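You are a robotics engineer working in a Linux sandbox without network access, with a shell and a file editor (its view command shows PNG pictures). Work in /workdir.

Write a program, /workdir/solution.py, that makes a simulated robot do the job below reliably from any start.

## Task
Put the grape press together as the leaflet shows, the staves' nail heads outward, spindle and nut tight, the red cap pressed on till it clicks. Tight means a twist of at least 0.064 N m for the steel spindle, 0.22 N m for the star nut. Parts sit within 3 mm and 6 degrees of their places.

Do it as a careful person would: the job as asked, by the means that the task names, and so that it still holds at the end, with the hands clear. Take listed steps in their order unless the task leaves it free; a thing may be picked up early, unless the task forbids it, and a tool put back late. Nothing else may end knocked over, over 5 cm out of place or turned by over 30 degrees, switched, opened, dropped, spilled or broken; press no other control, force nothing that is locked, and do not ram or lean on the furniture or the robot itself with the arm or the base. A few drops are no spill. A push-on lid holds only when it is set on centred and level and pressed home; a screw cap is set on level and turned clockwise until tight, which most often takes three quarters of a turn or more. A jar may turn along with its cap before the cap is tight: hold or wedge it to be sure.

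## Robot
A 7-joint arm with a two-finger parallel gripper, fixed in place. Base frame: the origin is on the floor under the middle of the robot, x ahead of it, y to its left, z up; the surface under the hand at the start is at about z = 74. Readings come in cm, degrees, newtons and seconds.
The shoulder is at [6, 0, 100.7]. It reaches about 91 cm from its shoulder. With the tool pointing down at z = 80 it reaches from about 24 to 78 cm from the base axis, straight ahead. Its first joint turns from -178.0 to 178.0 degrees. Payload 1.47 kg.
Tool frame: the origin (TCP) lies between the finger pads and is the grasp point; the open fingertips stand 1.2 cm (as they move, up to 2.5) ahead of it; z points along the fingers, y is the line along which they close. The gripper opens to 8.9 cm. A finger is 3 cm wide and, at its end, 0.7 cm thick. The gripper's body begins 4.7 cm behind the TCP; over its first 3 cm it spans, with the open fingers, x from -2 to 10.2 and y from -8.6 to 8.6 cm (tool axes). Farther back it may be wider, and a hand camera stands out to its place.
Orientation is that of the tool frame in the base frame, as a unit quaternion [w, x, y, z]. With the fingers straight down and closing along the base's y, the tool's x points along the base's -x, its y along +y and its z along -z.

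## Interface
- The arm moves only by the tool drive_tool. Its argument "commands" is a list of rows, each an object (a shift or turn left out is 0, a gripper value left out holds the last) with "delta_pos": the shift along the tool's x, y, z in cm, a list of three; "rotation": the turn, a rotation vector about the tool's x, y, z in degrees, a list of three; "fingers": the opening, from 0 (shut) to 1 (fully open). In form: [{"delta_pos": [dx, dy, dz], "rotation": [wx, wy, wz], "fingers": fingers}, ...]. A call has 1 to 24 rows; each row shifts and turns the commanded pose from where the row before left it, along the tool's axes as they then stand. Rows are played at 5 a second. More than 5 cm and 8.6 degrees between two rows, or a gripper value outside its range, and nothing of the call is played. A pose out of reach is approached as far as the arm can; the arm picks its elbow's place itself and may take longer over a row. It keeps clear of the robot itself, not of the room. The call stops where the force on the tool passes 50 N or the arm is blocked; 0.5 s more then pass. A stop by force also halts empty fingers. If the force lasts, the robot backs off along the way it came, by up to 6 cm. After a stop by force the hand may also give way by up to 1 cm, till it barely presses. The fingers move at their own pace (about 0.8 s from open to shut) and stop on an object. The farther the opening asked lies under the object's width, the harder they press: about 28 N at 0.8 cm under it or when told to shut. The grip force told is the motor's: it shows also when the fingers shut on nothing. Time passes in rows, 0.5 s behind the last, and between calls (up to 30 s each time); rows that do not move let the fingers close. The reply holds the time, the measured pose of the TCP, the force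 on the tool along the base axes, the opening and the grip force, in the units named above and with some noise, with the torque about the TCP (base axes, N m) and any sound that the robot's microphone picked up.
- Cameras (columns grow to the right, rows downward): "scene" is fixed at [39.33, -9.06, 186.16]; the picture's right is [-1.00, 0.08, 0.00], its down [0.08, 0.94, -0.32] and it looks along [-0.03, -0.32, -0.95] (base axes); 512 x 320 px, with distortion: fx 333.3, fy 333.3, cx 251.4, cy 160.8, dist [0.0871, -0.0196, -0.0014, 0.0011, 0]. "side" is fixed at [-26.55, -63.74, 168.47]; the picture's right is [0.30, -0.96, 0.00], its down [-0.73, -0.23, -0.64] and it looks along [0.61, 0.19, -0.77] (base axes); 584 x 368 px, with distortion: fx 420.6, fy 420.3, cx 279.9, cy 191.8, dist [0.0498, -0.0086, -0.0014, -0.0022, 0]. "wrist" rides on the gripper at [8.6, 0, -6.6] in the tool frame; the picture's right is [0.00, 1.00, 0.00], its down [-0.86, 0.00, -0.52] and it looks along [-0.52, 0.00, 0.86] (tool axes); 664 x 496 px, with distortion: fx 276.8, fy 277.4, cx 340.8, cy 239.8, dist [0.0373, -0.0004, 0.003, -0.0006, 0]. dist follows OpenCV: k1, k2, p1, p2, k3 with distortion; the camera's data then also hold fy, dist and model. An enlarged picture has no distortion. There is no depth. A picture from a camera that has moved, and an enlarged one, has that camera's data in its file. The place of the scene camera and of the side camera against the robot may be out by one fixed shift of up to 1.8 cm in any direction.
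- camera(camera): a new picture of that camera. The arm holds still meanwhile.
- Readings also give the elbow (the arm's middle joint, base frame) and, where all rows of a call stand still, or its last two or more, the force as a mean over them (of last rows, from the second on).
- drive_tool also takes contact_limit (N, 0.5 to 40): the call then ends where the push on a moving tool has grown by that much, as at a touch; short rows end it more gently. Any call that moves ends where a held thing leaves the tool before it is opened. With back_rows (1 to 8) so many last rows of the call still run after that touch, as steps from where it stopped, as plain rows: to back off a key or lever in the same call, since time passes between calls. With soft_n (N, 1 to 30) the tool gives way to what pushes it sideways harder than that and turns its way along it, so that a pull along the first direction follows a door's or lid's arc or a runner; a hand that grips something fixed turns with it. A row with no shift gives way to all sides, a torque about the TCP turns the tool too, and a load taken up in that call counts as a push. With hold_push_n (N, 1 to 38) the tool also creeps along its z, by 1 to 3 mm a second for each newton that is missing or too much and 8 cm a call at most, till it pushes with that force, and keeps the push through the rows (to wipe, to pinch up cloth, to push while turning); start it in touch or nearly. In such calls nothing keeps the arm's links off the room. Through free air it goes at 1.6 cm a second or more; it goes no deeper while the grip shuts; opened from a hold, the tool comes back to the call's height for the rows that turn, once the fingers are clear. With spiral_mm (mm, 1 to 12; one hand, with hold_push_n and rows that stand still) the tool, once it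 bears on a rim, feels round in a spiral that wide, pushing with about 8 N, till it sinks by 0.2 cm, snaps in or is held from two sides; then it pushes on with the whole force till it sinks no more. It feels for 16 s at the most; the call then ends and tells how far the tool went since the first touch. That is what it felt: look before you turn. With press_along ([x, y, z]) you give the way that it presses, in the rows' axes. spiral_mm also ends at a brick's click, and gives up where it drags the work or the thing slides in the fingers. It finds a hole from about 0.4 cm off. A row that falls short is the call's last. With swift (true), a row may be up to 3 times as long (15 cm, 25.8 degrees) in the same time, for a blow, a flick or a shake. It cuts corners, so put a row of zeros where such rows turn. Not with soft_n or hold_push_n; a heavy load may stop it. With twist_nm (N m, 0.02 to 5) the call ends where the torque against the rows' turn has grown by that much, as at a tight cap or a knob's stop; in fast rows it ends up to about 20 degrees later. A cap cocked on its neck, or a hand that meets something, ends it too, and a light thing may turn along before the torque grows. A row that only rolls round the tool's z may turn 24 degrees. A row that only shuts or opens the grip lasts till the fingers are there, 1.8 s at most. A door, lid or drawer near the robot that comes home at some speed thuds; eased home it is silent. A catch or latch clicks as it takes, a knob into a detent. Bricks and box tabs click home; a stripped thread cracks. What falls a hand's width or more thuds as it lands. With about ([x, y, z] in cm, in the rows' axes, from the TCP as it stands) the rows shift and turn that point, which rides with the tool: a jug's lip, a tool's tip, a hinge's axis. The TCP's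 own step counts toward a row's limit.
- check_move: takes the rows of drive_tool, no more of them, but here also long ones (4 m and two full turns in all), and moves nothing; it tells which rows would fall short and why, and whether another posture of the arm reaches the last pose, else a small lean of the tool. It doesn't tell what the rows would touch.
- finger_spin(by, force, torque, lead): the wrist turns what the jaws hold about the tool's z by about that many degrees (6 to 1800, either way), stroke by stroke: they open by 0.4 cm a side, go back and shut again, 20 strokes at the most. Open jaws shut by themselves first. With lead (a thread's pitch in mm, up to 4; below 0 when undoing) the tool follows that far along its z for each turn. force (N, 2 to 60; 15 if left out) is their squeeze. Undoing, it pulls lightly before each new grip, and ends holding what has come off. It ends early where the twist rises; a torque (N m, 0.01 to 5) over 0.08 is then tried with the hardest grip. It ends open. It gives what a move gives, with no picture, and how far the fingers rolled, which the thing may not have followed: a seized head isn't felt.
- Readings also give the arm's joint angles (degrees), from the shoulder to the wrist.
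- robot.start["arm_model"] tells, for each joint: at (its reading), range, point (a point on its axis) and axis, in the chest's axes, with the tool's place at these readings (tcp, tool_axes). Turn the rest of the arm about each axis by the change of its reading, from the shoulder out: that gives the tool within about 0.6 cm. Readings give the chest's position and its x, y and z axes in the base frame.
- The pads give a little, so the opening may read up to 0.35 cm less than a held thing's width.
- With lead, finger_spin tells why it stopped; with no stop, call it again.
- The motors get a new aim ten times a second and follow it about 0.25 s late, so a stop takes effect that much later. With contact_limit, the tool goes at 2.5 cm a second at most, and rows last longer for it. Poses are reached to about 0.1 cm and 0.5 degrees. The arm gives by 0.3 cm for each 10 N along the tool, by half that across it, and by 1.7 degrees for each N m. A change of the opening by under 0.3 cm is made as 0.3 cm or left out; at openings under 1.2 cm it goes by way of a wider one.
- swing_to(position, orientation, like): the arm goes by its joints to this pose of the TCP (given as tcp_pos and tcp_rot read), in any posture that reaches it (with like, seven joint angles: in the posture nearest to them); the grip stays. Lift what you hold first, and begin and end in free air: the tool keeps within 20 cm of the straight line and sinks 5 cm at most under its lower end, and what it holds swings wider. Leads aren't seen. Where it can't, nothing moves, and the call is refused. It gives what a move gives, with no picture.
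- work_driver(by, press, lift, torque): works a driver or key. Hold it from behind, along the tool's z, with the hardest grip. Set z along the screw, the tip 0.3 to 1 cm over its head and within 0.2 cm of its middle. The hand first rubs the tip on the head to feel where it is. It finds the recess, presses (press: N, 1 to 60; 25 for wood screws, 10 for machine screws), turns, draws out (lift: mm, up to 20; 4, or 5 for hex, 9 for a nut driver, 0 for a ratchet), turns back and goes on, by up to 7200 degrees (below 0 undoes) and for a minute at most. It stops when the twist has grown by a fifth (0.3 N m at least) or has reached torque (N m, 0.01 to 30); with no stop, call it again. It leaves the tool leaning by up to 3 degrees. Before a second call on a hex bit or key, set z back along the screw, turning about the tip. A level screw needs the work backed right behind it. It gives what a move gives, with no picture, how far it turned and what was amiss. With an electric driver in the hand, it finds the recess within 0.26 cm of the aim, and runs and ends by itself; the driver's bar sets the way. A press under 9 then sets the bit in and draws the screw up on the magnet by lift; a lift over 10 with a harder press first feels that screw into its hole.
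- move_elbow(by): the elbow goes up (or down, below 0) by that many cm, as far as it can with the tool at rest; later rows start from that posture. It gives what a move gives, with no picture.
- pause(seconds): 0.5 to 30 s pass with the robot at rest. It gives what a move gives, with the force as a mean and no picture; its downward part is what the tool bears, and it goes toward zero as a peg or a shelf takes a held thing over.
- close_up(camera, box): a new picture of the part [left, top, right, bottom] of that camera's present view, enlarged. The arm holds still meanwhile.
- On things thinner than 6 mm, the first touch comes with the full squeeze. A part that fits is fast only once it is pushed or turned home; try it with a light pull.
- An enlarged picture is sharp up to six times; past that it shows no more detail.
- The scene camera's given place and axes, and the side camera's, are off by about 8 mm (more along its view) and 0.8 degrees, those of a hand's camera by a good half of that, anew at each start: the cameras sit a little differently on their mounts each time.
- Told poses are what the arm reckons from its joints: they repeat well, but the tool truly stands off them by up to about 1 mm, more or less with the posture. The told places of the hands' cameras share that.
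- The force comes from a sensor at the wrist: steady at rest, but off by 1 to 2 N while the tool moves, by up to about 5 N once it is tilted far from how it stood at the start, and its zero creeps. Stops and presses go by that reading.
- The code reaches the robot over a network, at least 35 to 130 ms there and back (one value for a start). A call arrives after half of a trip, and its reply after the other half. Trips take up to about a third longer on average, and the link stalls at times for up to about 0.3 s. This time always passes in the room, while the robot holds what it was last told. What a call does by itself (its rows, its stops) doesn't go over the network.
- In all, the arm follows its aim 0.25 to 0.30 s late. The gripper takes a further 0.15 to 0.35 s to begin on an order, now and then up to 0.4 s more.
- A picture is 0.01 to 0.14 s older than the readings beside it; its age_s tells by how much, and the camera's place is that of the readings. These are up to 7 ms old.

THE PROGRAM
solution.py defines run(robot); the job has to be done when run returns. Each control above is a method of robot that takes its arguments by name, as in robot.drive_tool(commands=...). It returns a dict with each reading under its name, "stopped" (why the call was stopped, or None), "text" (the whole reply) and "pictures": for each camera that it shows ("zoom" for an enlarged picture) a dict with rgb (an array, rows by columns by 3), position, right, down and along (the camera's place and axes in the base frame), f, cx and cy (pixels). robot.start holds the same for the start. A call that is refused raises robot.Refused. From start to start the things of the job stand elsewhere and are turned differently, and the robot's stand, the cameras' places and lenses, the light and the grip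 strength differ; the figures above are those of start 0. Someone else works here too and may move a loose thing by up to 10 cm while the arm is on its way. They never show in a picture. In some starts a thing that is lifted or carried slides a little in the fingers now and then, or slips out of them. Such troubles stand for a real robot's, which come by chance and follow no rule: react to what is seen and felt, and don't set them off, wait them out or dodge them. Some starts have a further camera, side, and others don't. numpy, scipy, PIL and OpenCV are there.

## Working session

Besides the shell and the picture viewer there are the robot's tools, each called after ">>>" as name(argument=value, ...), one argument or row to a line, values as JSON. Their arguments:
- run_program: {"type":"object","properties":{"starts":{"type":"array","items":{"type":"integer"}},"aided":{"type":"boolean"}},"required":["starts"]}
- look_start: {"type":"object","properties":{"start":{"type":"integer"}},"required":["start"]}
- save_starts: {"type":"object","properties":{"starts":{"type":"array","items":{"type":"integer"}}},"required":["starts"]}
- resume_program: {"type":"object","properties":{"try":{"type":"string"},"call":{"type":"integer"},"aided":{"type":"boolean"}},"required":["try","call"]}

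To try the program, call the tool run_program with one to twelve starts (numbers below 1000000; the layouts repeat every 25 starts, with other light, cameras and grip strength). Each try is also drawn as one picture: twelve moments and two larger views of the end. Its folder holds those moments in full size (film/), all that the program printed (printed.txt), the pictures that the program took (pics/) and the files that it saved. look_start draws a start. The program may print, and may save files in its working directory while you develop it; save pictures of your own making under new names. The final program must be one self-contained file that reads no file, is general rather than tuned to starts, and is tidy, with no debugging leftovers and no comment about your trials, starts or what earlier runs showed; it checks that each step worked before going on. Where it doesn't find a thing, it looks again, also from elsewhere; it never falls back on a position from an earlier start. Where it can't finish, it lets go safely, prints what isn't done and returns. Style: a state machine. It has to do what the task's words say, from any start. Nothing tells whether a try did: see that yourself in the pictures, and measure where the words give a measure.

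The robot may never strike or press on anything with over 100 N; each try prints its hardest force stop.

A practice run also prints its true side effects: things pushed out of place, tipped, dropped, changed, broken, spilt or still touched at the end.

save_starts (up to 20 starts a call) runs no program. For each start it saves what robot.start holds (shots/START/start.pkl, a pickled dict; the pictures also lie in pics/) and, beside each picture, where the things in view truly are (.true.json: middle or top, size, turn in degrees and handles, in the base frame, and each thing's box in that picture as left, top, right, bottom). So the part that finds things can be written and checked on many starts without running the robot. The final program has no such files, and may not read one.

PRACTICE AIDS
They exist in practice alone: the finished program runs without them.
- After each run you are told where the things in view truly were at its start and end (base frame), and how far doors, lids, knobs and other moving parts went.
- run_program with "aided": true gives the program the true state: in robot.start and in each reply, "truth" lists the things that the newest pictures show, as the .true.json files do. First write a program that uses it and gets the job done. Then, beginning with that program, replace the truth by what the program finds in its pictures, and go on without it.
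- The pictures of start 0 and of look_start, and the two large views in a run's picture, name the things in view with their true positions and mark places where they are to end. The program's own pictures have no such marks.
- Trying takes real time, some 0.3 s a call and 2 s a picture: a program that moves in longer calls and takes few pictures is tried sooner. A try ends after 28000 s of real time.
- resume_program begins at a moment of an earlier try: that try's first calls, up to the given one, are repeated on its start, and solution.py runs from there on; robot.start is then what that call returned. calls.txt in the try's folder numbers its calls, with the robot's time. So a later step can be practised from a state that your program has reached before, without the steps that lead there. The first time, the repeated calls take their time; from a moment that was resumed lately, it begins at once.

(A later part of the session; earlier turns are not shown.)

```bash
cd /workdir/dev; cat p6_world.py
```

```text
# ---------------------------------------------------------------- what stands where, and room to move

class Thing:
    """One thing on the table. Its pose is None while it is unknown or in the hand, and doubtful if it may lie otherwise.

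    `hint` is where it was lost, `barren` lists the places where a close look did not show it, `failures` counts
    the steps that went wrong with it, and `makeshifts` lists where it was dragged, or gripped askew, and by what shift.
    """

    def __init__(self, kind):
        self.kind, self.base, self.local, self.doubtful = kind, None, None, kind is SPOUT
        self.hint, self.barren, self.failures, self.makeshifts = None, [], 0, []

    @property
    def pose(self):
        return self.local if self.base is None else self.base.pose @ self.local

    @property
    def middle(self):
        return apply(self.pose, self.kind.centre)

    def put(self, T, base=None):
        """Sets the pose. With a base, the thing follows when that is found elsewhere."""
        self.base, self.local = base, T if base is None else inv(base.pose) @ T

    def lose(self, place):
        """Notes that the thing is not at a place, but likely near it."""
        self.put(None)
        self.hint, self.barren = place, self.barren + [place]


def summits(P, cell=0.3):
    """The highest of the points over each cell of the table."""
    P = P[np.argsort(-P[:, 2])]
    return P[np.unique(np.round(P[:, :2] / cell) @ (10000, 1), return_index=True)[1]]


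def corners(boxes):
    B = boxes.reshape(-1, 3, 2)
    return np.concatenate([B[:, (0, 1, 2), (i, j, k)] for i in (0, 1) for j in (0, 1) for k in (0, 1)])


def rise(T, boxes, P, margin):
    """How far boxes in the frame T must go straight up to stand a margin clear above the points."""
    C = apply(T, corners(boxes))
    low, high = C.min(0) - 1.8 * margin, C.max(0) + 1.8 * margin
    P = P[(P > low).all(1) & (P[:, :2] < high[:2]).all(1)]
    Q, down = apply(inv(T), P), np.where(np.abs(T[2, :3]) < 1e-6, 1e-6, -T[2, :3])
    ends = np.sort((boxes.reshape(-1, 3, 2) + (-margin, margin)) / down[:, None], 2)
    Q = (Q / down).astype(np.float32)
    most = 0.0
    for enter, leave in ends.transpose(0, 2, 1):
        last = (leave - Q).min(1)
        most = last[last > (enter - Q).max(1)].max(initial=most)
    return float(most)


def holds_any(T, boxes, P, margin=0.0):
    """Whether any of the points lie in, or within a margin of, boxes in the frame T."""
    C = apply(T, corners(boxes))
    Q = apply(inv(T), P[((P > C.min(0) - 2 * margin) & (P < C.max(0) + 2 * margin)).all(1)])[:, None]
    return ((Q > boxes[:, ::2] - margin) & (Q < boxes[:, 1::2] + margin)).all(2).any()


def arch(z):
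    """The lowest concave curve over the values."""
    z, i = np.array(z, float), 0
    while i < len(z) - 1:
        j = i + 1 + int(((z[i + 1:] - z[i]) / np.arange(1, len(z) - i)).argmax())
        z[i:j + 1], i = np.linspace(z[i], z[j], j - i + 1), j
    return z


class World:
    """The things as last seen, and the free room between them."""

    def __init__(self, chain):
        self.chain, self.outline = chain, None
        self.pan, self.leaflet, self.rack, self.stand = Thing(PAN), Thing(LEAFLET), Thing(RACK), Thing(STAND)
        self.parts = [Thing(kind) for kind in (SPINDLE, GRID, BOARD, BOARD, HOOP, CUP, PLATE, NUT, CAP, SPOUT, *[STAVE] * 10)]

    def known(self, *skip):
        return [thing for thing in (self.pan, self.leaflet, self.rack, self.stand, *self.parts)
                if thing.local is not None and thing not in skip]

    def riders(self, base):
        return [thing for thing in self.parts if thing.base is base]

    def dots(self, *skip):
        return np.vstack([np.zeros((1, 3))] + [apply(thing.pose, thing.kind.dots) for thing in self.known(*skip)])

    def points(self, *skip):
        return summits(self.dots(*skip))

    def covers(self, kind, T, *skip):
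        """The meshes, with their poses, that may hide some of a thing at a pose."""
        return [(other.kind.mesh, other.pose) for other in self.known(self.leaflet, *skip)
                if np.linalg.norm(other.middle - apply(T, kind.centre)) < other.kind.radius + kind.radius + 8]

    def on_table(self, p):
        """How far inside the table's edge a place is."""
        return cv2.pointPolygonTest(self.outline, (float(p[0]), float(p[1])), True)

    def level(self, p):
        """The height of the flat surface at a place."""
        if self.rack.local is not None:
            x, y, _ = apply(inv(self.rack.pose), p)
            if abs(x) < 5.5 and -17 < y < 12:
                return TABLE + 2.05
        if self.pan.local is not None:
            x, y, _ = apply(inv(self.pan.pose), p)
            if -9.9 < x < 19.7 and abs(y) < 9.8:
                return TABLE + (8.6 if np.hypot(x, y) < 9 else 1.0)
        return TABLE

    def sunk(self, P):
        """How deep points lie in the table, the rack or the pan's board."""
        depth = TABLE - P[:, 2].min()
        for base, (x0, x1, y0, y1) in ((self.rack, (-5.5, 5.5, -17, 12)), (self.pan, (-9.9, 19.7, -9.8, 9.8))):
            x, y, z = apply(inv(base.pose), P).T
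            depth = max(depth, np.min([x - x0, x1 - x, y - y0, y1 - y, 0.9 - z], 0).max())
        return depth

    def lift(self, T, width, P, load=None, floor=TABLE, sag=0.0, margin=1.2):
        """How far the tool must go up for the arm and its load, hanging lower by `sag`, to clear the points and the floor."""
        frames = [(T, hand_boxes(width)), self.chain.forearm(T)]
        if load:
            frames.append((shift(z=-sag) @ T @ load[1], load[0].bounds))
        return max(max(rise(F, boxes, P, margin), floor + margin - apply(F, corners(boxes))[:, 2].min())
                   for F, boxes in frames)

    def route(self, start, goal, width, load=None):
        """Tool poses up from the start, round the shoulder over everything and down to the goal."""
        chain, P = self.chain, self.points()
        a, b = chain.polar(start), chain.polar(goal)
        b[0] = a[0] + wrap(b[0] - a[0])
        pace = np.array([1 / 4.2 * np.radians(max(a[1], b[1])), 1 / 4.2, 1 / 4.2, 1 / 7.8, 1 / 7.8, 1 / 7.8])
        far, best = np.linalg.norm(start[:2, 3] - goal[:2, 3]) > 12, (-1.3, None)
        for pull, lean in ((0, 0), (4, 0), (0, 15), (8, 0), (4, 15), (0, 30), (14, 0), (10, 20), (20, 10)):
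            t = np.linspace(0, 1, int(2.5 * np.linalg.norm((b - a) * pace) + pull + lean / 2) + 2)
            Q = a + np.outer(t, b - a) + np.outer(np.minimum(1, 4 * np.minimum(t, 1 - t)), (0, -pull, 0, lean, 0, 0))
            if max(a[3], b[3]) > STRAIGHT_WRIST and max(abs(a[4]), abs(b[4])) > 13:
                Q[:, 3:5] = np.transpose([np.interp(t, (0, 0.5, 1), (a[k], via, b[k])) for k, via in ((3, 12), (4, 0))])
            Q[:, 2] += [self.lift(chain.from_polar(*q), width, P, load, TABLE + 7 * (far and 0.2 < u < 0.8), 1.6 * (far and u < 0.9))
                        for q, u in zip(Q, t)]
            Q[1:-1, 2] = ndimage.maximum_filter1d(Q[:, 2], 3)[1:-1]
            Q[:, 2] = arch(Q[:, 2])
            steps = np.diff(Q, axis=0) * pace
            way = np.r_[0, np.cumsum(np.maximum(np.linalg.norm(steps[:, :3], axis=1), np.linalg.norm(steps[:, [0, 3, 4, 5]], axis=1)))]
            marks = np.linspace(0, way[-1], int(way[-1]) + 2)
            poses = [chain.from_polar(*q) for q in np.stack([np.interp(marks, way, column) for column in Q.T], 1)]
            spare = chain.spare(np.array(poses[1:-1] + [goal])).min()
            if spare > best[0] + 0.05:
                best = spare, poses
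            if spare > -0.1:
                break
        poses = best[1]
        if poses is None:
            raise Trouble("there is no free way for the arm")
        up, down = poses[0][2, 3] - start[2, 3] > 0.2, poses[-1][2, 3] - goal[2, 3] > 0.2
        return poses[:1] * 2 * int(up) + poses[1:] + [poses[-1], goal] * int(down)

    def vantage(self, point, roll, width, away=11.0):
        """A tool pose with about this roll from which the camera sees a point from near by."""
        P, bearing = self.points(), self.chain.polar(shift(*point) @ DOWN)[0]
        for lean in range(0, 61, 10):
            T = self.chain.from_polar(bearing, 50, 0, lean, 0, roll * (1 - lean / 80))
            T = shift(*(point - apply(T, (1.5, 0, away)))) @ T
            T = shift(z=self.lift(T, width, P)) @ T
            if self.chain.spare(T) > 1.5:
                return T
        raise Trouble("a place is out of the camera's reach")

    def hover(self, T, width):
        """A tool pose a little back from a grip, leaning outward if need be, from which the camera sees the thing."""
        P, pivot = self.points(), flat(*T[:3, 3], self.chain.polar(T)[0])
        for lean in (0, 8, 16, -8, 24, -16, 32, -24, 40, -32):
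            H = shift(z=1.5) @ pivot @ turn(y=-lean) @ inv(pivot) @ T @ shift(z=-5)
            H = shift(z=self.lift(H, width, P)) @ H
            if self.chain.spare(H) > 0.5:
                return H
        raise Trouble("a place is out of the camera's reach")

    def free_spots(self, thing, rest, near, avoid=()):
        """Poses on the bare table, in easy reach, where a thing could be set down in a resting pose."""
        grid = plane_grid(self.chain.shoulder, 160, 2.0, TABLE)
        taken = np.ones(grid.shape[:2], np.uint8)
        cv2.fillConvexPoly(taken, np.int32((self.outline[:, 0] - grid[0, 0, :2]) * 2), 0)
        cells = np.int32(np.round((np.vstack([self.points(thing), *avoid]) - grid[0, 0])[:, :2] * 2).clip(0, 320))
        taken[cells[:, 1], cells[:, 0]] = 1
        room = ndimage.distance_transform_edt(1 - taken) / 2
        places = grid[::4, ::4].reshape(-1, 3)
        distance = np.linalg.norm(places[:, :2] - self.chain.shoulder[:2], axis=1)
        places = places[(distance > 36) & (distance < 65) & (room[::4, ::4].ravel() > 1)]
        spins, foot = [turn(z=a) for a in range(0, 360, 30)], summits(apply(rest, thing.kind.dots), 0.8)
        feet = np.array([apply(S, foot)[:, :2] for S in spins])
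        cells = np.int32(np.round((places[:, None, None, :2] + feet - grid[0, 0, :2]) * 2).clip(0, 320))
        gap = room[cells[..., 1], cells[..., 0]].min(2)
        cost = np.linalg.norm(places - near, axis=1) / 8 - np.minimum(gap.mean(1), 6) + 99 * (gap.max(1) < 1.5)
        chosen = []
        for k in np.argsort(cost)[:np.count_nonzero(cost < 50)]:
            if len(chosen) < 3 and all(np.linalg.norm(places[k] - places[j]) > 7 for j in chosen):
                chosen.append(k)
        return [[shift(*places[k]) @ S @ rest for S, g in zip(spins, gap[k]) if g >= 1.5] for k in chosen]


# ---------------------------------------------------------------- choosing a grip

class Station:
    """Equally good poses of a thing at which the hand is to take it or let it go, with one of the grips.

    The hand may let go up to `drop` above them, is best rolled by about `roll` and leans by `lean` at most.
    """

    def __init__(self, world, thing, poses, grips, drop=0.0, roll=0.0, lean=70.0):
        self.world, self.kind, self.poses, self.grips, self.drop = world, thing.kind, poses, grips, drop
        self.points, self.ways = world.points(thing), {}
        self.points[self.points[:, 2] < TABLE + 2.1, 2] -= 0.16  # the fingers may come as near to a board as to the table
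        self.tools = np.array(poses)[None] @ np.array([G for G, _, _ in grips])[:, None]
        _, _, _, outward, sideways, rolls = np.moveaxis(world.chain.polar(self.tools), -1, 0)
        slant = np.abs(self.tools[..., 2, 1])
        last_joint = np.abs(rolls - sideways * (1 + np.minimum(outward, 20) / 40))
        self.bounds = (np.abs(rolls - roll) / 250 + np.maximum(last_joint - 145, 0) / 20 + np.abs(sideways) / 50
                       + np.maximum(-outward / 30, outward / 150) + 2 * slant)
        hands = {width: corners(hand_boxes(width)) for width in {width for _, width, _ in grips}}
        lowest = np.array([(T[:, 2, :3] @ hands[width].T).min(1) + T[:, 2, 3] for T, (_, width, _) in zip(self.tools, grips)])
        span = np.linalg.norm(world.chain.wrist(self.tools), axis=-1)
        cramped = (outward > STRAIGHT_WRIST) & ((np.abs(sideways) > 13) | (span < 28 + 6 * (outward > 42)))
        self.bounds[(lowest < TABLE + 0.1) | (np.maximum(np.abs(rolls), last_joint) > 165) | (np.abs(sideways) > 55) | (outward < -50) | cramped
                    | (self.tools[..., 2, 2] > -np.cos(np.radians(lean))) | (slant > 0.65)
                    | (world.chain.spare(self.tools) < 0.3)] = np.inf

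    def best(self, g):
        """The best way to use grip g here, as (cost, tool pose, the thing's pose, opening), or None."""
        if g not in self.ways:
            self.ways[g] = self.try_grip(g)
        return self.ways[g]

    def try_grip(self, g):
        G, width, _ = self.grips[g]
        world, best, fits = self.world, None, {}
        if holds_any(G, np.vstack([hand_boxes(width + 0.25), hand_boxes(width + 1.2)]), self.kind.dots):
            return None
        for k in np.argsort(self.bounds[g]):
            cost, T = self.bounds[g, k], self.tools[g, k]
            if cost == np.inf or best and cost > best[0] - 0.15:
                break
            for opening, extra in ((min(width + 1.6, 8.8), 0.0), (min(width + 0.8, 8.8), 0.2), (min(width + 2.6, 8.8), 0.5)):
                boxes, attitude = np.vstack([hand_boxes(opening), hand_boxes(width)[:4]]), (opening, *T[2, :3].round(2))
                if attitude not in fits:
                    fits[attitude] = rise(T, hand_boxes(opening - 0.5), apply(self.poses[k], self.kind.dots), 0.0) == 0
                if best and cost + extra > best[0] or not fits[attitude] or apply(T, corners(boxes))[:, 2].min() < TABLE + 0.1:
                    continue
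                above = rise(T, boxes, self.points, 0.25)
                F, forearm = world.chain.forearm(T)
                if above > self.drop + 0.01 or rise(F, forearm, self.points, 0.5) or apply(F, corners(forearm))[:, 2].min() < TABLE:
                    continue
                lift = world.lift(T, opening, self.points, None if self.kind is PAN else (self.kind, inv(G)))
                spare = world.chain.spare(shift(z=lift) @ T)
                tight = rise(T, boxes, self.points, 0.8) > above + 0.7
                total = cost + extra + 0.5 * above + 0.6 * tight + 0.25 * max(2.5 - spare, 0)
                if spare > 0.1 and (best is None or total < best[0]):
                    best = total, T, self.poses[k], opening
        return best


class Plan:
    """A grip with the tool's poses and openings for taking a thing and for letting it go."""

    def __init__(self, grip, loose, take, leave):
        self.cost = grip[2] + take[0] + leave[0]
        self.grip, self.width, _ = grip
        _, self.take, self.source, self.opening = take
        _, self.leave, self.target, self.release = leave
        self.loose, self.least = loose, 0.35 if loose else self.width - 0.55


def choose_grip(source, target):
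    """The easiest grip that works at both stations, or None."""
    grips = source.grips
    bounds = np.array([cost for _, _, cost in grips]) + source.bounds.min(1) + target.bounds.min(1)
    found, stations = [], sorted((target, source), key=lambda station: -len(station.ways))
    for g in np.argsort(bounds):
        if bounds[g] == np.inf or len(found) >= 12 or found and bounds[g] > min(plan.cost for plan in found) - 0.2:
            break
        if all(station.best(g) for station in stations):
            found.append(Plan(grips[g], grips is not source.kind.grips, source.best(g), target.best(g)))
    for plan in sorted(found, key=lambda plan: plan.cost):
        if source.world.chain.solve([plan.take, plan.leave])[1].all():
            return plan
    return None


def presses(world, thing):
    """Ways to set the shut fingertips on a thing's top, as grips of no width."""
    tops = summits(apply(thing.pose, thing.kind.dots))
    around_each = KDTree(tops).query_ball_point(tops, 0.7, return_length=True)
    tops = summits(tops[around_each >= 0.7 * np.percentile(around_each, 90)], 1.2)
    bearing, found = world.chain.polar(shift(*thing.middle) @ DOWN)[0], []
    for outward, sideways, roll in product((0, 20, -20, 40, -40, 58), (0, 20, -20, 40, -40, 54, -54), range(-135, 136, 45)):
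        T = world.chain.from_polar(bearing, 50, 0, outward, sideways, roll)
        C = apply(T, corners(hand_boxes(0)[:2]))
        lowest = C[C[:, 2] < C[:, 2].min() + 0.05].mean(0)
        found += [(inv(thing.pose) @ shift(*p - lowest) @ T, 0.0, np.linalg.norm((p - thing.middle)[:2]) / 2) for p in tops]
    return found


def ways_out(world, thing, obstacles):
    """Straight shifts that nothing hinders and that have not been tried, those that bring a thing farthest into the open first."""
    own, solid, tops = apply(thing.pose, thing.kind.dots), KDTree(obstacles), summits(obstacles, 0.8)
    needed, outline, ways = np.minimum(tops[:, 2] - TABLE + 2, 11), summits(own, 1.5), []

    def touching(way):
        return np.count_nonzero(solid.query(own + way, distance_upper_bound=0.3)[0] < 0.3)

    most = touching(0) + 3
    tried = [unit(way) for place, way in thing.makeshifts if np.linalg.norm(place - thing.middle) < 1.5]
    for direction in np.c_[circle(1, 24), np.zeros(24)]:
        if any(direction @ old > 0.75 for old in tried):
            continue
        for length in np.arange(0.5, 16.5, 0.5):
            way = length * direction
            if touching(way) > most or world.on_table(thing.middle + way) < min(world.on_table(thing.middle), 6):
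                break
            if length % 2 == 0:
                crowded = (needed - np.linalg.norm(((outline + way)[:, None] - tops)[..., :2], axis=2)).max(1).clip(0).mean()
                remote = max(abs(world.chain.distance(shift(*thing.middle + way)) - 52) - 6, 0)
                ways.append((crowded + remote / 3 + length / 15, way))
    return [way for _, way in sorted(ways, key=lambda f: f[0])]


def choose_drag(world, thing):
    """How the shut fingertips can draw a thing into the open, as (tool pose on it, shift), or None."""
    own, near, hand = apply(thing.pose, thing.kind.dots), world.dots(thing), hand_boxes(0)
    near = near[(np.linalg.norm((near - thing.middle)[:, :2], axis=1) < 45) & (near[:, 2] > own[:, 2].min() + 0.3)]
    tops, station = summits(near), Station(world, thing, [thing.pose], presses(world, thing))

    def free(T):
        return not holds_any(T, hand, near, 0.3) and world.chain.spare(T) > 0.3

    def leaves(T):
        back = shift(z=0.8) @ T @ shift(z=-5)
        return not rise(back, hand, tops, 0.3) and not rise(*world.chain.forearm(T), tops, 4.0)

    costs = station.bounds[:, 0] + [cost for _, _, cost in station.grips]
    tools = station.tools[np.argsort(costs)[:np.count_nonzero(costs < np.inf)], 0]
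    tools = list(islice((T for T in tools if leaves(T) and free(T) and rise(T, hand, own, 0.0) < 0.4), 12))
    for way, T in product(ways_out(world, thing, near), tools):
        if leaves(shift(*way) @ T) and all(free(shift(*u * way) @ T) for u in np.linspace(1, 0, int(np.linalg.norm(way)), False)):
            return T, way
    return None
```

```bash
cd /workdir/dev; sed -n 1,400p p8_job.py
```

```text
# ---------------------------------------------------------------- the job

TOUCH = 4.0
GIVE = 0.015
EASY_REACH = 61.0
PATIENCE = 8
NUT_TWIST = 0.32
PROBES = np.array([(0, 0), (0, 0), (0.14, 0), (-0.14, 0), (0, 0.14), (0, -0.14), (0.25, 0.1), (-0.25, 0.1)])
STUBBY = (GRID, PLATE, NUT, CAP, SPOUT)
ANGULAR = (STAVE, BOARD, NUT, SPOUT)


def likes(kind, T):
    """The poses in which a thing looks the same; of a round thing on its side, those with a nearly level x axis."""
    if kind.round and 10 < tilt_of(T) < 170:
        level_x = np.degrees(np.arctan2(-T[2, 0], T[2, 1]))
        return [T @ turn(z=level_x + slant) @ S for S in kind.same[::9] for slant in (0, -7, 7, -14, 14)]
    return [T @ S for S in kind.same]


class Seat:
    """Where a kind of thing can go: poses in the frame of a base, or on the table.

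    Lowered there, the thing can first touch `mouth` above, and is in once it is less than `play` above.
    The hand may let go up to `drop` above. A fastened thing ends `travel` lower. `swerve` is how far
    the thing keeps along its own x and y, low down and high up, to pass what is in its way.
    """

    def __init__(self, kind, base, places, mouth, play=0.3, drop=0.0, travel=0.0, swerve=((0, 0), (0, 0)), roll=0.0):
        self.kind, self.base, self.places, self.mouth, self.play = kind, base, places, mouth, play
        self.drop, self.travel, self.swerve, self.roll = drop, travel, swerve, roll

    @property
    def frame(self):
        return np.eye(4) if self.base is None else self.base.pose

    def station(self, world, thing, grips):
        poses = [T for place in self.places for T in likes(self.kind, self.frame @ place)]
        lean = 70 if self.base is not world.pan else 25 if self.kind is SPINDLE else 46
        return Station(world, thing, poses, grips, self.drop, self.roll, lean)

    def holds(self, thing):
        """Whether a thing is in this seat, or on its thread."""
        _, angle, goal = self.kind.offset(thing.pose, self.frame @ self.places[0])
        x, y, z = thing.middle - apply(goal, self.kind.centre)
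        return np.hypot(x, y) < 0.3 and -self.travel - 0.5 < z < 0.3 and (tilt_of(thing.pose) if self.travel else angle) < 5


def on_table(kind, places):
    """A seat on the bare table, where the first touch is the end of the way."""
    return Seat(kind, None, places, 0.5, play=2.0)


def leaflet_steps(world):
    """The seats on the press in the leaflet's order; of the staves and the boards, the farther ones first."""
    pan = world.pan

    def far_first(places):
        return sorted(places, key=lambda T: -world.chain.distance(pan.pose @ T @ shift(y=2)))

    return [Seat(SPINDLE, pan, [shift(z=6.95)], 0.1, travel=0.9, roll=-90),
            Seat(GRID, pan, [shift(z=7.0)], 14.25, drop=3.0),
            *(Seat(STAVE, pan, [T], 1.6, drop=1.15)
              for T in far_first([turn(z=18 + 36 * k) @ flat(5.78, 0, 7.0, 90) for k in range(10)])),
            Seat(HOOP, pan, [shift(z=14.2)], 1.6),
            *(Seat(BOARD, pan, [T], 7.2, swerve=((0, 0.12), (0, -0.3))) for T in far_first([flat(0, 0, 8.6, 0), flat(0, 0, 8.6, 180)])),
            Seat(PLATE, pan, [shift(z=16.6)], 4.65),
            Seat(NUT, pan, [shift(z=18.63)], 2.62, travel=1.03, roll=-90),
            Seat(CAP, pan, [shift(z=20.37)], 0.88, travel=0.12),
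            Seat(CUP, pan, [shift(15.97, 0, 1.08)], 0.6),
            Seat(SPOUT, pan, [shift(10.5, 0, 6.25)], 1.55, swerve=((0, 0), (0.6, 0)))]


class Job:
    """The state machine. Each state is a method that returns the next state, or None at the end."""

    def __init__(self, robot):
        self.arm = Arm(robot)
        self.world = World(self.arm.chain)
        self.eyes = Eyes(self.arm, self.world)
        scene = robot.start["pictures"]["scene"]
        eye, along = np.array(scene["position"]), np.array(scene["along"])
        self.bearing = self.arm.chain.polar(shift(*eye + along * (TABLE - eye[2]) / along[2]) @ DOWN)[0]
        self.views, self.steps, self.done, self.amiss, self.restart = [], None, [], [], self.survey
        self.thing = self.seat = self.origin = self.plan = self.place = self.lost = self.examined = None
        self.aside, self.free_force = np.zeros(2), np.zeros(3)
        self.setbacks = self.tries = self.moves = 0

    def run(self):
        state = self.survey
        while state:
            try:
                state = state()
            except (Trouble, self.arm.robot.Refused) as trouble:
                state = self.troubled(state, trouble)

    # ---- getting to know the table

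    def survey(self):
        """Finds the press and the leaflet."""
        arm, world = self.arm, self.world
        arm.line(shift(z=max(TABLE + 38 - arm.aim[2, 3], 0)) @ arm.aim)
        self.views = self.eyes.overview(self.bearing, ROUND_FAR + (ROUND_WIDE if self.setbacks else ()))
        world.outline = table_outline(self.views)
        pan = None if world.outline is None else self.eyes.search(world.pan, self.views)
        if pan is None:
            raise Trouble("the press is not to be seen")
        world.pan.put(flat(*pan[:2, 3], TABLE, yaw_of(pan)))
        world.leaflet.put(find_leaflet(self.views, world.pan.pose))
        return self.calibrate

    def calibrate(self):
        """Measures how the camera sits on the hand, by looking at the pan from all sides."""
        arm, world = self.arm, self.world
        bearing, distance = arm.chain.polar(world.pan.pose @ DOWN)[:2]
        for back, height, lean, roll in ((3, 26.5, 0, 100), (5, 20, 12, 0), (3, 26.5, 0, -100)):
            self.eyes.travel(arm.chain.from_polar(bearing, min(distance, 60) - back, TABLE + height, lean, 0, roll))
            self.views.append(self.eyes.look())
        self.align()
        return self.gauge if distance < 73 else self.identify

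    def align(self):
        measured = calibrate(self.views, self.world.pan.pose)
        if measured is None:
            raise Trouble("the pictures of the pan do not agree")
        self.arm.mount = measured[0]
        self.world.pan.put(measured[1])
        for view in self.views:
            view.cam = view.tool @ self.arm.mount

    def gauge(self):
        """Touches the pan's floor lightly with the shut fingers, to learn how high the hand truly stands."""
        arm = self.arm
        bearing, distance = arm.chain.polar(self.world.pan.pose @ DOWN)[:2]
        floor = arm.chain.from_polar(bearing, distance - np.clip(distance - 68, 0, 2.5), TABLE + 7.0 + tip(0), 0, 0, -90)
        arm.fingers(0)
        self.eyes.travel(shift(z=3) @ floor)
        touched = arm.line(shift(z=0.8) @ floor, step=0.5, contact_limit=TOUCH) or arm.line(
            shift(z=-1.2) @ floor, step=0.17, contact_limit=TOUCH)
        arm.line(shift(z=-0.2) @ arm.aim)
        excess = arm.tool[2, 3] - floor[2, 3]
        if not touched or abs(excess) > 0.8:
            raise Trouble("the pan's floor is not felt where it is seen")
        arm.excess += excess
        arm.line(shift(z=4) @ floor, step=1.5)
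        arm.settle()
        arm.fingers(FULL_OPENING)
        arm.line(arm.chain.from_polar(bearing, min(distance, 60) - 3, TABLE + 26.5, 0, 0, -90))
        for view in self.views:
            view.tool = shift(z=-excess) @ view.tool
        self.align()
        return self.identify

    def identify(self):
        """Finds the rack, the stand and the loose parts, the large ones first."""
        world, eyes = self.world, self.eyes
        self.views = [classify(view, eyes.tone) for view in self.views[:-3]] + eyes.overview(self.bearing, ROUND_NEAR)
        world.outline = table_outline(self.views)
        world.leaflet.put(find_leaflet(self.views, world.pan.pose))
        for thing in [world.rack, *world.parts[1:4], world.stand, *world.parts[4:10]]:
            thing.put(eyes.search(thing, self.views, None if thing.kind is SPOUT else 1))
            if thing is world.rack and thing.local is not None:
                for stave, slot in zip(world.parts[10:], SLOTS):
                    stave.put(thing.pose @ slot, thing)
            if thing is world.stand and thing.local is not None:
                world.parts[0].put(thing.pose @ shift(z=0.8), thing)
        if world.rack.local is None or world.stand.local is None:
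            raise Trouble("the rack or the spindle's stand is not to be seen")
        self.steps, self.restart, self.setbacks = leaflet_steps(world), self.choose, 0
        return self.choose

    # ---- what to do next

    def choose(self):
        """Picks the next thing to move and its seat."""
        world = self.world
        if len(self.done) == len(self.steps):
            return self.review
        self.moves += 1
        if self.moves > 8 * PATIENCE or self.setbacks > PATIENCE:
            return self.let_go
        if self.lost:
            self.thing, self.lost.hint = self.lost, self.lost.middle
            return self.find
        if world.chain.distance(world.pan.pose) > EASY_REACH + 2.5 and not self.done:
            return self.make_room
        self.seat = self.steps[len(self.done)]
        spare = [thing for thing in world.parts if thing.kind is self.seat.kind and thing not in self.done]
        self.thing = thing = min(spare, key=self.turn_of)
        if thing.local is None:
            return self.find
        return self.examine if thing.doubtful else self.resume if self.seat.holds(thing) else self.prepare

    def turn_of(self, thing):
        """Orders like parts: one that is lost or lies on the press, then those that gave least trouble, strays first."""
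        world = self.world
        if thing.local is None:
            return thing.failures > 1, thing.failures, False, 0
        on_press = np.linalg.norm((thing.middle - world.pan.pose[:3, 3])[:2]) < 9 and thing.middle[2] > TABLE + 6
        return not on_press, thing.failures, thing.base is not None, world.chain.distance(thing.pose)

    def resume(self):
        """Goes on with a thing that is already in its seat."""
        seat, thing = self.seat, self.thing
        goal = seat.frame @ seat.places[0]
        self.place = seat.places[0] @ turn(z=yaw_of(inv(goal) @ thing.pose) if thing.kind is NUT else 0)
        thing.put(shift(z=min(thing.pose[2, 3] - goal[2, 3], 0) * bool(seat.travel)) @ seat.frame @ self.place, seat.base)
        return self.fasten if seat.travel else self.check

    def make_room(self):
        """The press stands too far off: plans to slide it nearer, and first puts aside what is in its way."""
        world, pan = self.world, self.world.pan.pose
        toward = flat(0, 0, 0, yaw_of(inv(pan)) + world.chain.polar(pan @ DOWN)[0] + 180)
        board, options = rect(-9.93, 19.74, -9.76, 9.76), []
        for aside in range(-40, 41, 10):
            ends = [shift(*apply(toward @ turn(z=aside), (length, 0, 0))) for length in np.arange(1, 16, 0.25)]
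            end = next((T for T in ends if world.chain.distance(pan @ T) < EASY_REACH), ends[-1])
            hulls = [cv2.convexHull(np.float32(np.vstack([board, board + T[:2, 3]]))) for T in (np.eye(4), end)]

            def blocks(thing):
                P = summits(apply(inv(pan) @ thing.pose, thing.kind.dots), 0.8)[:, :2]
                now, then = (np.array([-cv2.pointPolygonTest(hull, p, True) for p in P.tolist()]) for hull in hulls)
                return (then < np.minimum(now - 0.1, 0.6 if thing is world.rack else 1.5)).any()

            blocking = [thing for thing in world.known(world.pan) if thing.base is None and blocks(thing)]
            if all(thing in world.parts for thing in blocking):
                options.append((4 * len(blocking) + np.linalg.norm(end[:2, 3]) + 50 * (end is ends[-1]), end, blocking))
        if not options:
            raise Trouble("the press is out of reach and hemmed in")
        _, end, blocking = min(options, key=lambda option: option[0])
        if not blocking:
            self.thing, self.seat = world.pan, Seat(PAN, None, [pan @ end], 0)
            return self.prepare
        self.thing = blocking[0]
        if self.thing.doubtful:
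            return self.examine
        swept = [apply(pan @ shift(*end[:3, 3] * u), PAN.dots) for u in (0.5, 1.0, 1.3)]
        spots = world.free_spots(self.thing, self.thing.kind.rests[0], self.thing.middle, swept)
        self.seat = on_table(self.thing.kind, [T for spot in spots for T in spot])
        return self.prepare

    def find(self):
        """Looks for a thing that is not where it was: near that place first, then over the whole table."""
        world, eyes, thing = self.world, self.eyes, self.thing
        self.arm.fingers(FULL_OPENING)
        for near, stops in ((thing.hint, None), (None, ROUND_FAR + ROUND_NEAR), (None, ROUND_WIDE)):
            if stops or near is not None:
                views = eyes.overview(self.bearing, stops) if stops else eyes.inspect(near, away=22)
                T = eyes.search(thing, views, None if thing in world.parts else 1, near)
                if T is None and thing in world.parts:
                    search = eyes.searcher(thing, views)
                    T = eyes.make_out(thing, search, eyes.seeds(thing, search, near)[:3])
                if T is not None:
                    thing.put(T)
                    thing.doubtful, self.lost = thing in world.parts, None
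                    return self.choose
        thing.barren = []
        raise Trouble(f"the {thing.kind.name} is not to be seen")

    def examine(self):
        """Makes out from near by how a thing lies."""
        eyes, thing, place = self.eyes, self.thing, self.thing.middle
        self.arm.fingers(FULL_OPENING)
        views = eyes.inspect(place, np.array([-80, 0, 80]) + (0, 35, -35)[self.setbacks % 3], 11)
        for base in (self.world.rack, self.world.pan):
            if np.linalg.norm((base.middle - place)[:2]) < 18:
                eyes.follow(base, views)
        thing.put(eyes.make_out(thing, eyes.searcher(thing, views), [place]))
        thing.doubtful, self.examined = False, thing
        if thing.local is None:
            thing.lose(place)
        return self.choose

    def prepare(self):
        """Chooses a grip; if none works both at the thing and at its seat, a place to set it down between."""
        world, thing, seat = self.world, self.thing, self.seat
        grips = thing.kind.grips
        if not seat.places:
            raise Trouble("there is no free place on the table")
        source = Station(world, thing, likes(thing.kind, thing.pose), grips)
        self.plan = choose_grip(source, seat.station(world, thing, grips))
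        if self.plan is None and thing is not world.pan:
            self.seat, self.plan = self.detour(source)
        if self.plan is None:
            others = any(other.kind is thing.kind and other is not thing and other not in self.done and not other.failures
                         for other in world.parts)
            if others or thing is world.pan:
                raise Trouble(f"there is no way to grip the {thing.kind.name} yet")
            return self.drag
        self.place, self.tries = inv(self.seat.frame) @ self.plan.target, 0
        self.arm.heard.clear()
        return self.approach

    def stopovers(self):
        """Seats in which the thing could wait: a free slot of the rack, the stand, or a free place on the table."""
        world, thing, kind = self.world, self.thing, self.thing.kind
        if kind is STAVE:
            P = world.points(thing, world.rack)[:, :2]
            free = [S for S in SLOTS if np.linalg.norm(P - (world.rack.pose @ S)[:2, 3], axis=1).min() > 2]
            for S in sorted(free, key=lambda S: world.chain.distance(world.rack.pose @ S)):
                yield Seat(kind, world.rack, [S, S @ turn(z=180)], 1.25, drop=0.85)
        if kind is SPINDLE:
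            yield Seat(kind, world.stand, [shift(z=0.8)], 3.75)
        front = world.chain.from_polar(self.bearing, 46, TABLE)[:3, 3]
        for rest in kind.rests[kind is SPINDLE:]:
            for spot in world.free_spots(thing, rest, front):
                for k in range(0, len(spot), 3):
                    yield on_table(kind, spot[k:k + 3])

    def detour(self, source):
        """The easiest stopover, with the plan to get there, of those from which the seat is the fewest moves away."""
        world, thing, kind = self.world, self.thing, self.thing.kind
        stops = {stop: stop.station(world, thing, kind.grips) for stop in self.stopovers()}
        goals, reached = [(0.0, self.seat.station(world, thing, kind.grips))], set()
        while goals and any(source.best(g) for g in range(len(kind.grips))):
            linked, options = [], []
            for stop in [stop for stop in stops if stop not in reached]:
                links = [(cost + link.cost, link) for cost, goal in goals[:4] for link in [choose_grip(stops[stop], goal)] if link]
                if links:
                    cost, link = min(links, key=lambda f: f[0])
                    linked.append((cost, Station(world, thing, likes(kind, link.source), kind.grips)))
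                    reached.add(stop)
                    plan = choose_grip(source, linked[-1][1])
                    if plan:
                        options.append((cost + plan.cost + 2 * (stop.base is None), stop, plan))
            if options:
                return min(options, key=lambda option: option[0])[1:]
            goals = sorted(linked, key=lambda f: f[0])
        if kind in ANGULAR and len(thing.makeshifts) % 2 == 0:
            loose = Station(world, thing, [thing.pose], loosened(kind.grips))
            for stop in [stop for stop in stops if stop.base is None]:
                plan = choose_grip(loose, Station(world, thing, stops[stop].poses, loose.grips, lean=30))
                if plan:
                    thing.makeshifts.append((thing.middle, np.zeros(3)))
                    return stop, plan
        return self.seat, None

    def drag(self):
        """No grip fits where the thing lies: draws it into the open with the shut fingertips."""
        arm, thing = self.arm, self.thing
        press, way = choose_drag(self.world, thing) or (None, np.zeros(3))
        thing.makeshifts.append((thing.middle, way))
        if press is None:
            thing.lose(thing.middle)
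            raise Trouble(f"there is no way to get at the {thing.kind.name}")
        arm.fingers(0)
        self.eyes.travel(shift(z=0.8) @ press @ shift(z=-5))
        if not arm.line(shift(z=0.8) @ press, step=0.6, contact_limit=TOUCH):
            arm.settle()
            push = float(np.clip(5 + arm.force[2], 1, 10))
            arm.line(shift(z=-0.7) @ press, step=0.17, contact_limit=TOUCH)
            start = arm.tool
            arm.line(start, shift(*way) @ start, step=0.35, contact_limit=15, hold_push_n=push, press_along=(-start[2, :3]).tolist())
            thing.put(shift(*(arm.tool - start)[:2, 3]) @ thing.pose)
            arm.line(shift(z=max(start[2, 3] - arm.tool[2, 3], 0) + 0.8) @ arm.tool, step=1.0)
        arm.line(arm.aim @ shift(z=-5), step=1.5)
        thing.doubtful = True
        return self.choose

    # ---- taking a thing

    def approach(self):
        """Hovers over the thing and makes sure of its pose."""
        arm, world, eyes, thing, plan = self.arm, self.world, self.eyes, self.thing, self.plan
        arm.fingers(plan.opening)
        eyes.travel(world.hover(plan.take, plan.opening))
        views, before = [eyes.look()], thing.pose
        base = thing if thing is world.pan else thing.base
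        if base and not eyes.follow(base, views):
            self.lost = base
            return self.choose
        if thing is not world.pan:
            sure = base or thing is self.examined
            sigma = (0.15, 0.15, 0.03, 1.5, 1.5, 1.5) if sure else (0.5, 0.5, 0.03, 0.2, 0.2, 4)
            T, share = eyes.refit(thing, views, sigma, FINE if sure else WIDE + FINE[-1:])
            if share < (0.6 if base is world.rack else 0.35):
                thing.hint, thing.doubtful = thing.middle, True
                if base is not world.rack:
                    thing.put(None)
                return self.choose
            thing.put(T, base)
        gap, angle, _ = thing.kind.offset(thing.pose, before)
        if gap > 0.6 or angle > 8:
            return self.choose
        plan.source = thing.kind.offset(plan.source, thing.pose)[2]
        plan.take = plan.source @ plan.grip
        return self.grasp

    def grasp(self):
        """Goes down gently, shuts the fingers and checks that they hold the right width."""
        arm, world, thing, plan = self.arm, self.world, self.thing, self.plan
        self.eyes.travel(shift(z=max(world.lift(plan.take, plan.opening, world.points()), 2.0)) @ plan.take)
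        stopped = arm.line(plan.take, step=0.6, contact_limit=TOUCH)
        if stopped and arm.tool[2, 3] > plan.take[2, 3] + 0.25:
            raise Trouble(f"the fingers met something on their way to the {thing.kind.name}")
        arm.fingers(0 if plan.loose else plan.width - (0.35 if thing.kind is CUP else 1.0))
        if not plan.least < arm.width < plan.width + 0.35:
            arm.fingers(plan.opening)
```

```bash
cd /workdir/dev; sed -n 400,720p p8_job.py
```

```text
            arm.fingers(plan.opening)
            raise Trouble(f"the fingers missed the {thing.kind.name}")
        if thing is world.pan:
            return self.slide
        slip = (inv(arm.tool) @ plan.take)[:3, 3] * (1, 0, 1)
        arm.load = thing.kind, shift(*slip) @ inv(plan.grip)
        self.origin = Seat(thing.kind, thing.base, [inv(thing.base.pose) @ plan.source if thing.base else plan.source], 1.25)
        thing.put(None)
        self.examined = None
        if arm.line(shift(z=2) @ arm.aim, step=0.7, contact_limit=15):
            raise Trouble(f"the {thing.kind.name} is caught")
        return self.carry

    def slide(self):
        """Draws the press nearer by its rim."""
        arm, pan, plan = self.arm, self.world.pan, self.plan
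        start = arm.tool
        arm.line(shift(*plan.leave[:2, 3] - plan.take[:2, 3]) @ arm.aim, step=0.5, contact_limit=38)
        arm.line(arm.tool)
        arm.fingers(plan.release)
        pan.put(shift(*arm.tool[:2, 3] - start[:2, 3]) @ pan.pose)
        arm.line(shift(z=4) @ arm.aim)
        arm.fingers(FULL_OPENING)
        if not self.eyes.follow(pan, self.eyes.inspect(pan.middle, (0,), 20), (1, 1, 0.03, 0.05, 0.05, 5)):
            self.lost = pan
        self.moves = 0
        return self.choose

    # ---- putting it in its seat

    def seated_tool(self):
        """The tool's pose when the load is in its seat."""
        return self.seat.frame @ self.place @ inv(self.arm.load[1])

    def carry(self):
        """Brings the load over its seat, and measures both it and the seat in one picture."""
        arm, world, eyes, seat = self.arm, self.world, self.eyes, self.seat
        leave = self.seated_tool()
        eyes.travel(shift(z=max(world.lift(leave, arm.width, world.points(), arm.load), seat.mouth + 2)) @ leave)
        view = eyes.look()
        if arm.width < self.plan.least:
            arm.load = None
            raise Dropped("it is no longer between the fingers")
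        local = eyes.held(view, self.tries >= 2)
        if local is not None:
            arm.load = seat.kind, local
        if np.linalg.norm(rotvec(inv(leave) @ self.seated_tool())) > 10:
            return self.feel
        if seat.base and not eyes.follow(seat.base, [view]):
            self.lost = seat.base
            raise Trouble(f"the {seat.base.kind.name} is not where it was")
        self.free_force = arm.force
        self.aside = (seat.frame @ self.place)[:2, :2] @ PROBES[self.tries] * (seat.base is not None)
        return self.lower

    def lower(self):
        """Lowers the load, slowly where it enters and where it comes to rest, and gives way to what guides it."""
        arm, seat = self.arm, self.seat
        leave = self.seated_tool()
        short = min(rise(leave, hand_boxes(self.plan.release), self.world.points(), 0.1), seat.drop)
        end = short if short > 0.05 else -0.25
        low, high = np.array(seat.swerve) @ (seat.frame @ self.place)[:2, :2].T

        def at(height):
            return shift(*self.aside + low + (high - low) * ramp(height, 2.6, 5.5), height) @ leave

        heights = [arm.aim[2, 3] - leave[2, 3]]
        while heights[-1] > end:
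            careful = -0.7 < heights[-1] - seat.mouth < 0.9 or heights[-1] < end + 0.8
            heights.append(max(heights[-1] - (0.17 if careful else 0.5), end))
        arm.line(at(heights[0]), step=1.0)
        stopped = arm.follow([at(height) for height in heights[1:]], contact_limit=TOUCH)
        reached = arm.tool[2, 3] - leave[2, 3]
        if not stopped or reached < max(short + seat.play, seat.drop):
            return self.start_thread if seat.kind is SPINDLE and seat.travel else self.release
        if reached < min(heights[0], seat.mouth) - 0.15:
            self.aside += (arm.tool - at(reached))[:2, 3] + GIVE * (arm.force - self.free_force)[:2]
            return self.lower
        return self.feel

    def feel(self):
        """The load bears on something: feels for the hole with a stubby thing, or looks again and tries a little aside."""
        arm, seat = self.arm, self.seat
        leave = self.seated_tool()
        self.tries += 1
        if self.tries == len(PROBES):
            raise Trouble(f"the {seat.kind.name} does not go in")
        if seat.base is self.world.stand and arm.tool[2, 3] - leave[2, 3] < seat.mouth - 0.7 and self.tries < 6:
            return self.stir
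        if seat.kind in STUBBY and seat.base and self.tries % 2 and arm.tool[2, 3] - leave[2, 3] < seat.mouth + 0.5:
            arm.rest(3, hold_push_n=8, spiral_mm=4, press_along=(-arm.aim[2, :3]).tolist())
            if arm.tool[2, 3] - leave[2, 3] < seat.mouth - 0.3:
                self.aside = (arm.tool - leave)[:2, 3]
                return self.lower
        arm.line(shift(z=1) @ arm.aim, step=0.5)
        return self.carry

    def stir(self):
        """The spindle's shoulder bears on the stand: narrowing circles of its stub draw the stand right under it."""
        arm = self.arm
        centre = shift(z=0.35) @ arm.tool
        arm.follow([centre] + [shift(*circle(r, 1, 30 * k)[0]) @ centre for k, r in enumerate(np.linspace(0.22, 0.08, 84))] + [centre])
        self.aside = (centre - self.seated_tool())[:2, 3]
        return self.lower

    def release(self):
        arm, seat = self.arm, self.seat
        arm.load = None
        self.thing.put(seat.frame @ self.place, seat.base)
        arm.fingers(self.plan.release)
        return self.fasten if seat.travel else self.check

    def check(self):
        """Backs off and sees whether the thing sits in its seat."""
        arm, world, eyes, thing, seat = self.arm, self.world, self.eyes, self.thing, self.seat
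        thing.put(shift(z=-seat.travel) @ seat.frame @ self.place, seat.base)
        arm.line(shift(z=max(world.lift(arm.aim, arm.width, world.points()), 5)) @ arm.aim, step=1.5)
        if seat not in self.steps:
            thing.doubtful = True
            return self.choose
        if not self.sits(thing, [eyes.look()]) and not self.sits(thing, eyes.inspect(thing.middle)):
            raise Trouble(f"the {thing.kind.name} does not sit in its place")
        self.done.append(thing)
        self.setbacks = self.moves = 0
        return self.choose

    def sits(self, thing, views):
        """Whether the pictures show a thing where it is taken to be."""
        if thing.base and not self.eyes.follow(thing.base, views):
            return False
        T, share = self.eyes.refit(thing, views, (0.08, 0.08, 0.4, 2, 2, 2), (0.5, 0.35) + FINE, frame=thing.pose)
        x, y, z = apply(T, thing.kind.centre) - thing.middle
        return share > 0.35 and np.hypot(x, y) < 0.3 and -0.5 < z < 0.33 and thing.kind.offset(T, thing.pose)[1] < 5

    # ---- fastening

    def fasten(self):
        return {SPINDLE: self.screw_spindle, NUT: self.screw_nut, CAP: self.press_cap}[self.seat.kind]

    def way_left(self):
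        """How much farther the thing has to go down until it is fast."""
        return (self.thing.pose - self.seat.frame @ self.place)[2, 3] + self.seat.travel

    def start_thread(self):
        """Turns the spindle into the first of its thread, and tries it with a light pull."""
        arm = self.arm
        axis = shift(*apply(arm.tool @ arm.load[1], (0, 0, 0)))
        start = shift(z=-0.1) @ arm.aim
        sweep = 200 if tilt_of(arm.aim) > 172 and arm.joints[6] < -55 else 90
        arm.follow([axis @ turn(z=-a) @ inv(axis) @ start for a in np.arange(0, sweep + 1, 7.5)], twist_nm=0.3)
        bearing = arm.aim
        arm.line(shift(z=0.2) @ bearing)
        if not arm.line(shift(z=1.1) @ bearing, step=0.12, contact_limit=5):
            return self.feel
        arm.line(bearing)
        return self.release

    def stroke(self, width, sink, twist):
        """Rolls back with open fingers, grips and turns three quarters. True if the twist ended it."""
        arm = self.arm
        arm.fingers(width + 1.1)
        arm.roll(-90 * np.floor((arm.chain.polar(arm.aim)[5] + 150) / 90))
        arm.raise_elbow()
        arm.fingers(width - 1.0)
        arm.rest(2)
        arm.line(shift(*GIVE * arm.force[:2]) @ arm.aim)
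        by = 150 - arm.chain.polar(arm.aim)[5]
        return arm.roll(by, sink=sink * by / 360, twist_nm=twist) is not None

    def upright_over(self, local, width):
        """Brings the open hand, pointing straight down, to a pose in the frame of the thing."""
        arm = self.arm
        goal = self.thing.pose @ local @ DOWN @ shift(z=-tip(width))
        rolls = [goal @ turn(z=a) for a in range(0, 360, 90)]
        goal = min(rolls, key=lambda T: abs(arm.chain.polar(T)[5] - arm.chain.polar(arm.aim)[5]))
        if tilt_of(arm.aim) < 178 or np.linalg.norm((goal - arm.aim)[:3, 3]) > 1.5:
            self.eyes.travel(shift(z=5) @ goal)
            if arm.line(goal, step=0.7, contact_limit=TOUCH):
                raise Trouble(f"the fingers met the {self.thing.kind.name}")

    def screw_spindle(self):
        arm = self.arm
        self.upright_over(shift(z=10.7), 1.2)
        home = arm.aim[2, 3] - self.way_left()
        for _ in range(12):
            twisted = self.stroke(1.2, 0.15, 0.07)
            if arm.aim[2, 3] < home + (0.3 if twisted else -0.1):
                break
        arm.fingers(2.4)
        arm.roll(-arm.chain.polar(arm.aim)[5])
        for _ in range(4):
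            stopped = arm.read(arm.robot.finger_spin(by=720, force=20, torque=0.1, lead=1.5))
            arm.aim = arm.tool
            if stopped and "torque asked" in stopped:
                return self.check
        raise Trouble("the spindle does not come tight")

    def screw_nut(self):
        arm = self.arm
        self.upright_over(shift(z=0.55), 5.4)
        lowest = arm.aim[2, 3] - self.way_left() - 0.1
        for _ in range(20):
            if self.stroke(5.4, 0.175 if arm.aim[2, 3] > lowest else 0, 0.13) and self.tighten():
                self.place = self.place @ turn(z=wrap(yaw_of(inv(self.thing.pose) @ arm.tool @ DOWN), 90))
                arm.fingers(6.5)
                return self.check
        raise Trouble("the star nut does not come tight")

    def tighten(self):
        """Turns the nut in small steps and reads the twist at rest. True once that is well over what is asked."""
        arm = self.arm
        arm.fingers(6.5)
        arm.roll(-90 * np.round(arm.chain.polar(arm.aim)[5] / 90))
        arm.rest(2)
        free = arm.twist
        arm.fingers(4.4)
        for step in range(40):
            arm.roll(2)
            twist = abs(arm.twist - free)
            if step >= 2 and twist > NUT_TWIST:
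                return True
            if step >= 20 and twist < 0.06:
                break
        return False

    def press_cap(self):
        """Presses the cap with the shut fingertips, a little harder each time, until it clicks."""
        arm = self.arm
        self.eyes.travel(shift(z=3) @ arm.aim)
        arm.fingers(0)
        top = shift(*apply(self.thing.pose, (0, 0, 1.8))) @ turn(z=yaw_of(arm.aim @ DOWN)) @ DOWN @ shift(z=-tip(0))
        self.eyes.travel(shift(z=1.5) @ top)
        arm.line(shift(z=-0.2) @ top, step=0.17, contact_limit=TOUCH)
        while not arm.heard_click() and arm.force[2] < 45 and arm.aim[2, 3] > top[2, 3] - 5.5 and arm.tool[2, 3] > top[2, 3] - 0.8:
            if arm.line(shift(*GIVE * arm.force[:2], -0.13) @ arm.aim):
                break
        arm.line(shift(z=2) @ top, step=0.5)
        arm.fingers(4)
        if not arm.heard_click():
            raise Trouble("the cap did not click")
        return self.check

    # ---- trouble, and the end

    def troubled(self, state, trouble):
        print(f"Trouble in '{state.__name__}': {trouble}")
        self.setbacks += 1
        if self.thing in self.world.parts and self.thing not in self.done:
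            self.thing.doubtful = True
            self.thing.failures += not isinstance(trouble, Dropped)
        if state in (self.let_go, self.park):
            return self.park if state == self.let_go else self.report
        if self.setbacks > PATIENCE + 2:
            return self.let_go
        return self.trace_drop if isinstance(trouble, Dropped) else self.recover

    def recover(self):
        """Gets clear, and has a thing in the hand put back where it came from."""
        arm = self.arm
        if not arm.load and arm.reply["grip_force"] > 3:
            arm.fingers(arm.width + 1.2)
        if arm.twisted():
            arm.untwist()
        else:
            arm.back_off()
        if arm.load:
            self.seat, self.place, self.tries = self.origin, self.origin.places[0], 0
            self.plan.release = self.plan.opening
            return self.carry
        return self.let_go if self.setbacks > PATIENCE else self.restart

    def trace_drop(self):
        """A thing has left the hand: sees whether it fell into its seat or back into its old place."""
        arm, thing = self.arm, self.thing
        thing.hint, thing.barren = arm.tool[:3, 3] * (1, 1, 0) + (0, 0, TABLE), []
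        arm.back_off()
        arm.fingers(self.plan.opening)
        for seat, place in ((self.seat, self.place), (self.origin, self.origin.places[0])):
            thing.put(seat.frame @ place, seat.base)
            if np.linalg.norm((thing.middle - thing.hint)[:2]) < 9 and self.sits(thing, self.eyes.inspect(thing.middle)):
                return self.release if seat is self.seat else self.choose
        thing.put(None)
        return self.choose

    def review(self):
        """A last look at the parts that show on the finished press."""
        views = self.eyes.inspect(apply(self.world.pan.pose, (5, 0, 12)), (-80, 0, 80), 18)
        doubtful = [thing for thing in self.done if thing.kind in (STAVE, HOOP, CAP, CUP, SPOUT) and not self.sits(thing, views)]
        self.amiss = [thing for thing in doubtful if not self.sits(thing, self.eyes.inspect(thing.middle))]
        return self.park

    def let_go(self):
        """Gives up. A thing in the hand is first lowered till it stands on what is under it."""
        arm = self.arm
        if arm.load:
            depth = apply(arm.tool @ arm.load[1], arm.load[0].dots)[:, 2].min() - TABLE + 0.3
            arm.line(shift(z=-depth) @ arm.aim, step=0.4, contact_limit=TOUCH)
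            arm.load = None
            arm.fingers(arm.width + 1.2)
            arm.line(shift(z=8) @ arm.aim, step=1.0)
        return self.park

    def park(self):
        arm = self.arm
        self.eyes.travel(arm.chain.from_polar(self.bearing, 45, TABLE + 36))
        return self.report

    def report(self):
        missing = [seat.kind.name for seat in self.steps[len(self.done):]] if self.steps else ["all of it"]
        missing += [f"{thing.kind.name} (not seen in its place at the end)" for thing in self.amiss]
        print("Not done: " + ", ".join(missing) if missing else "The press is put together.")


def run(robot):
    Job(robot).run()
```

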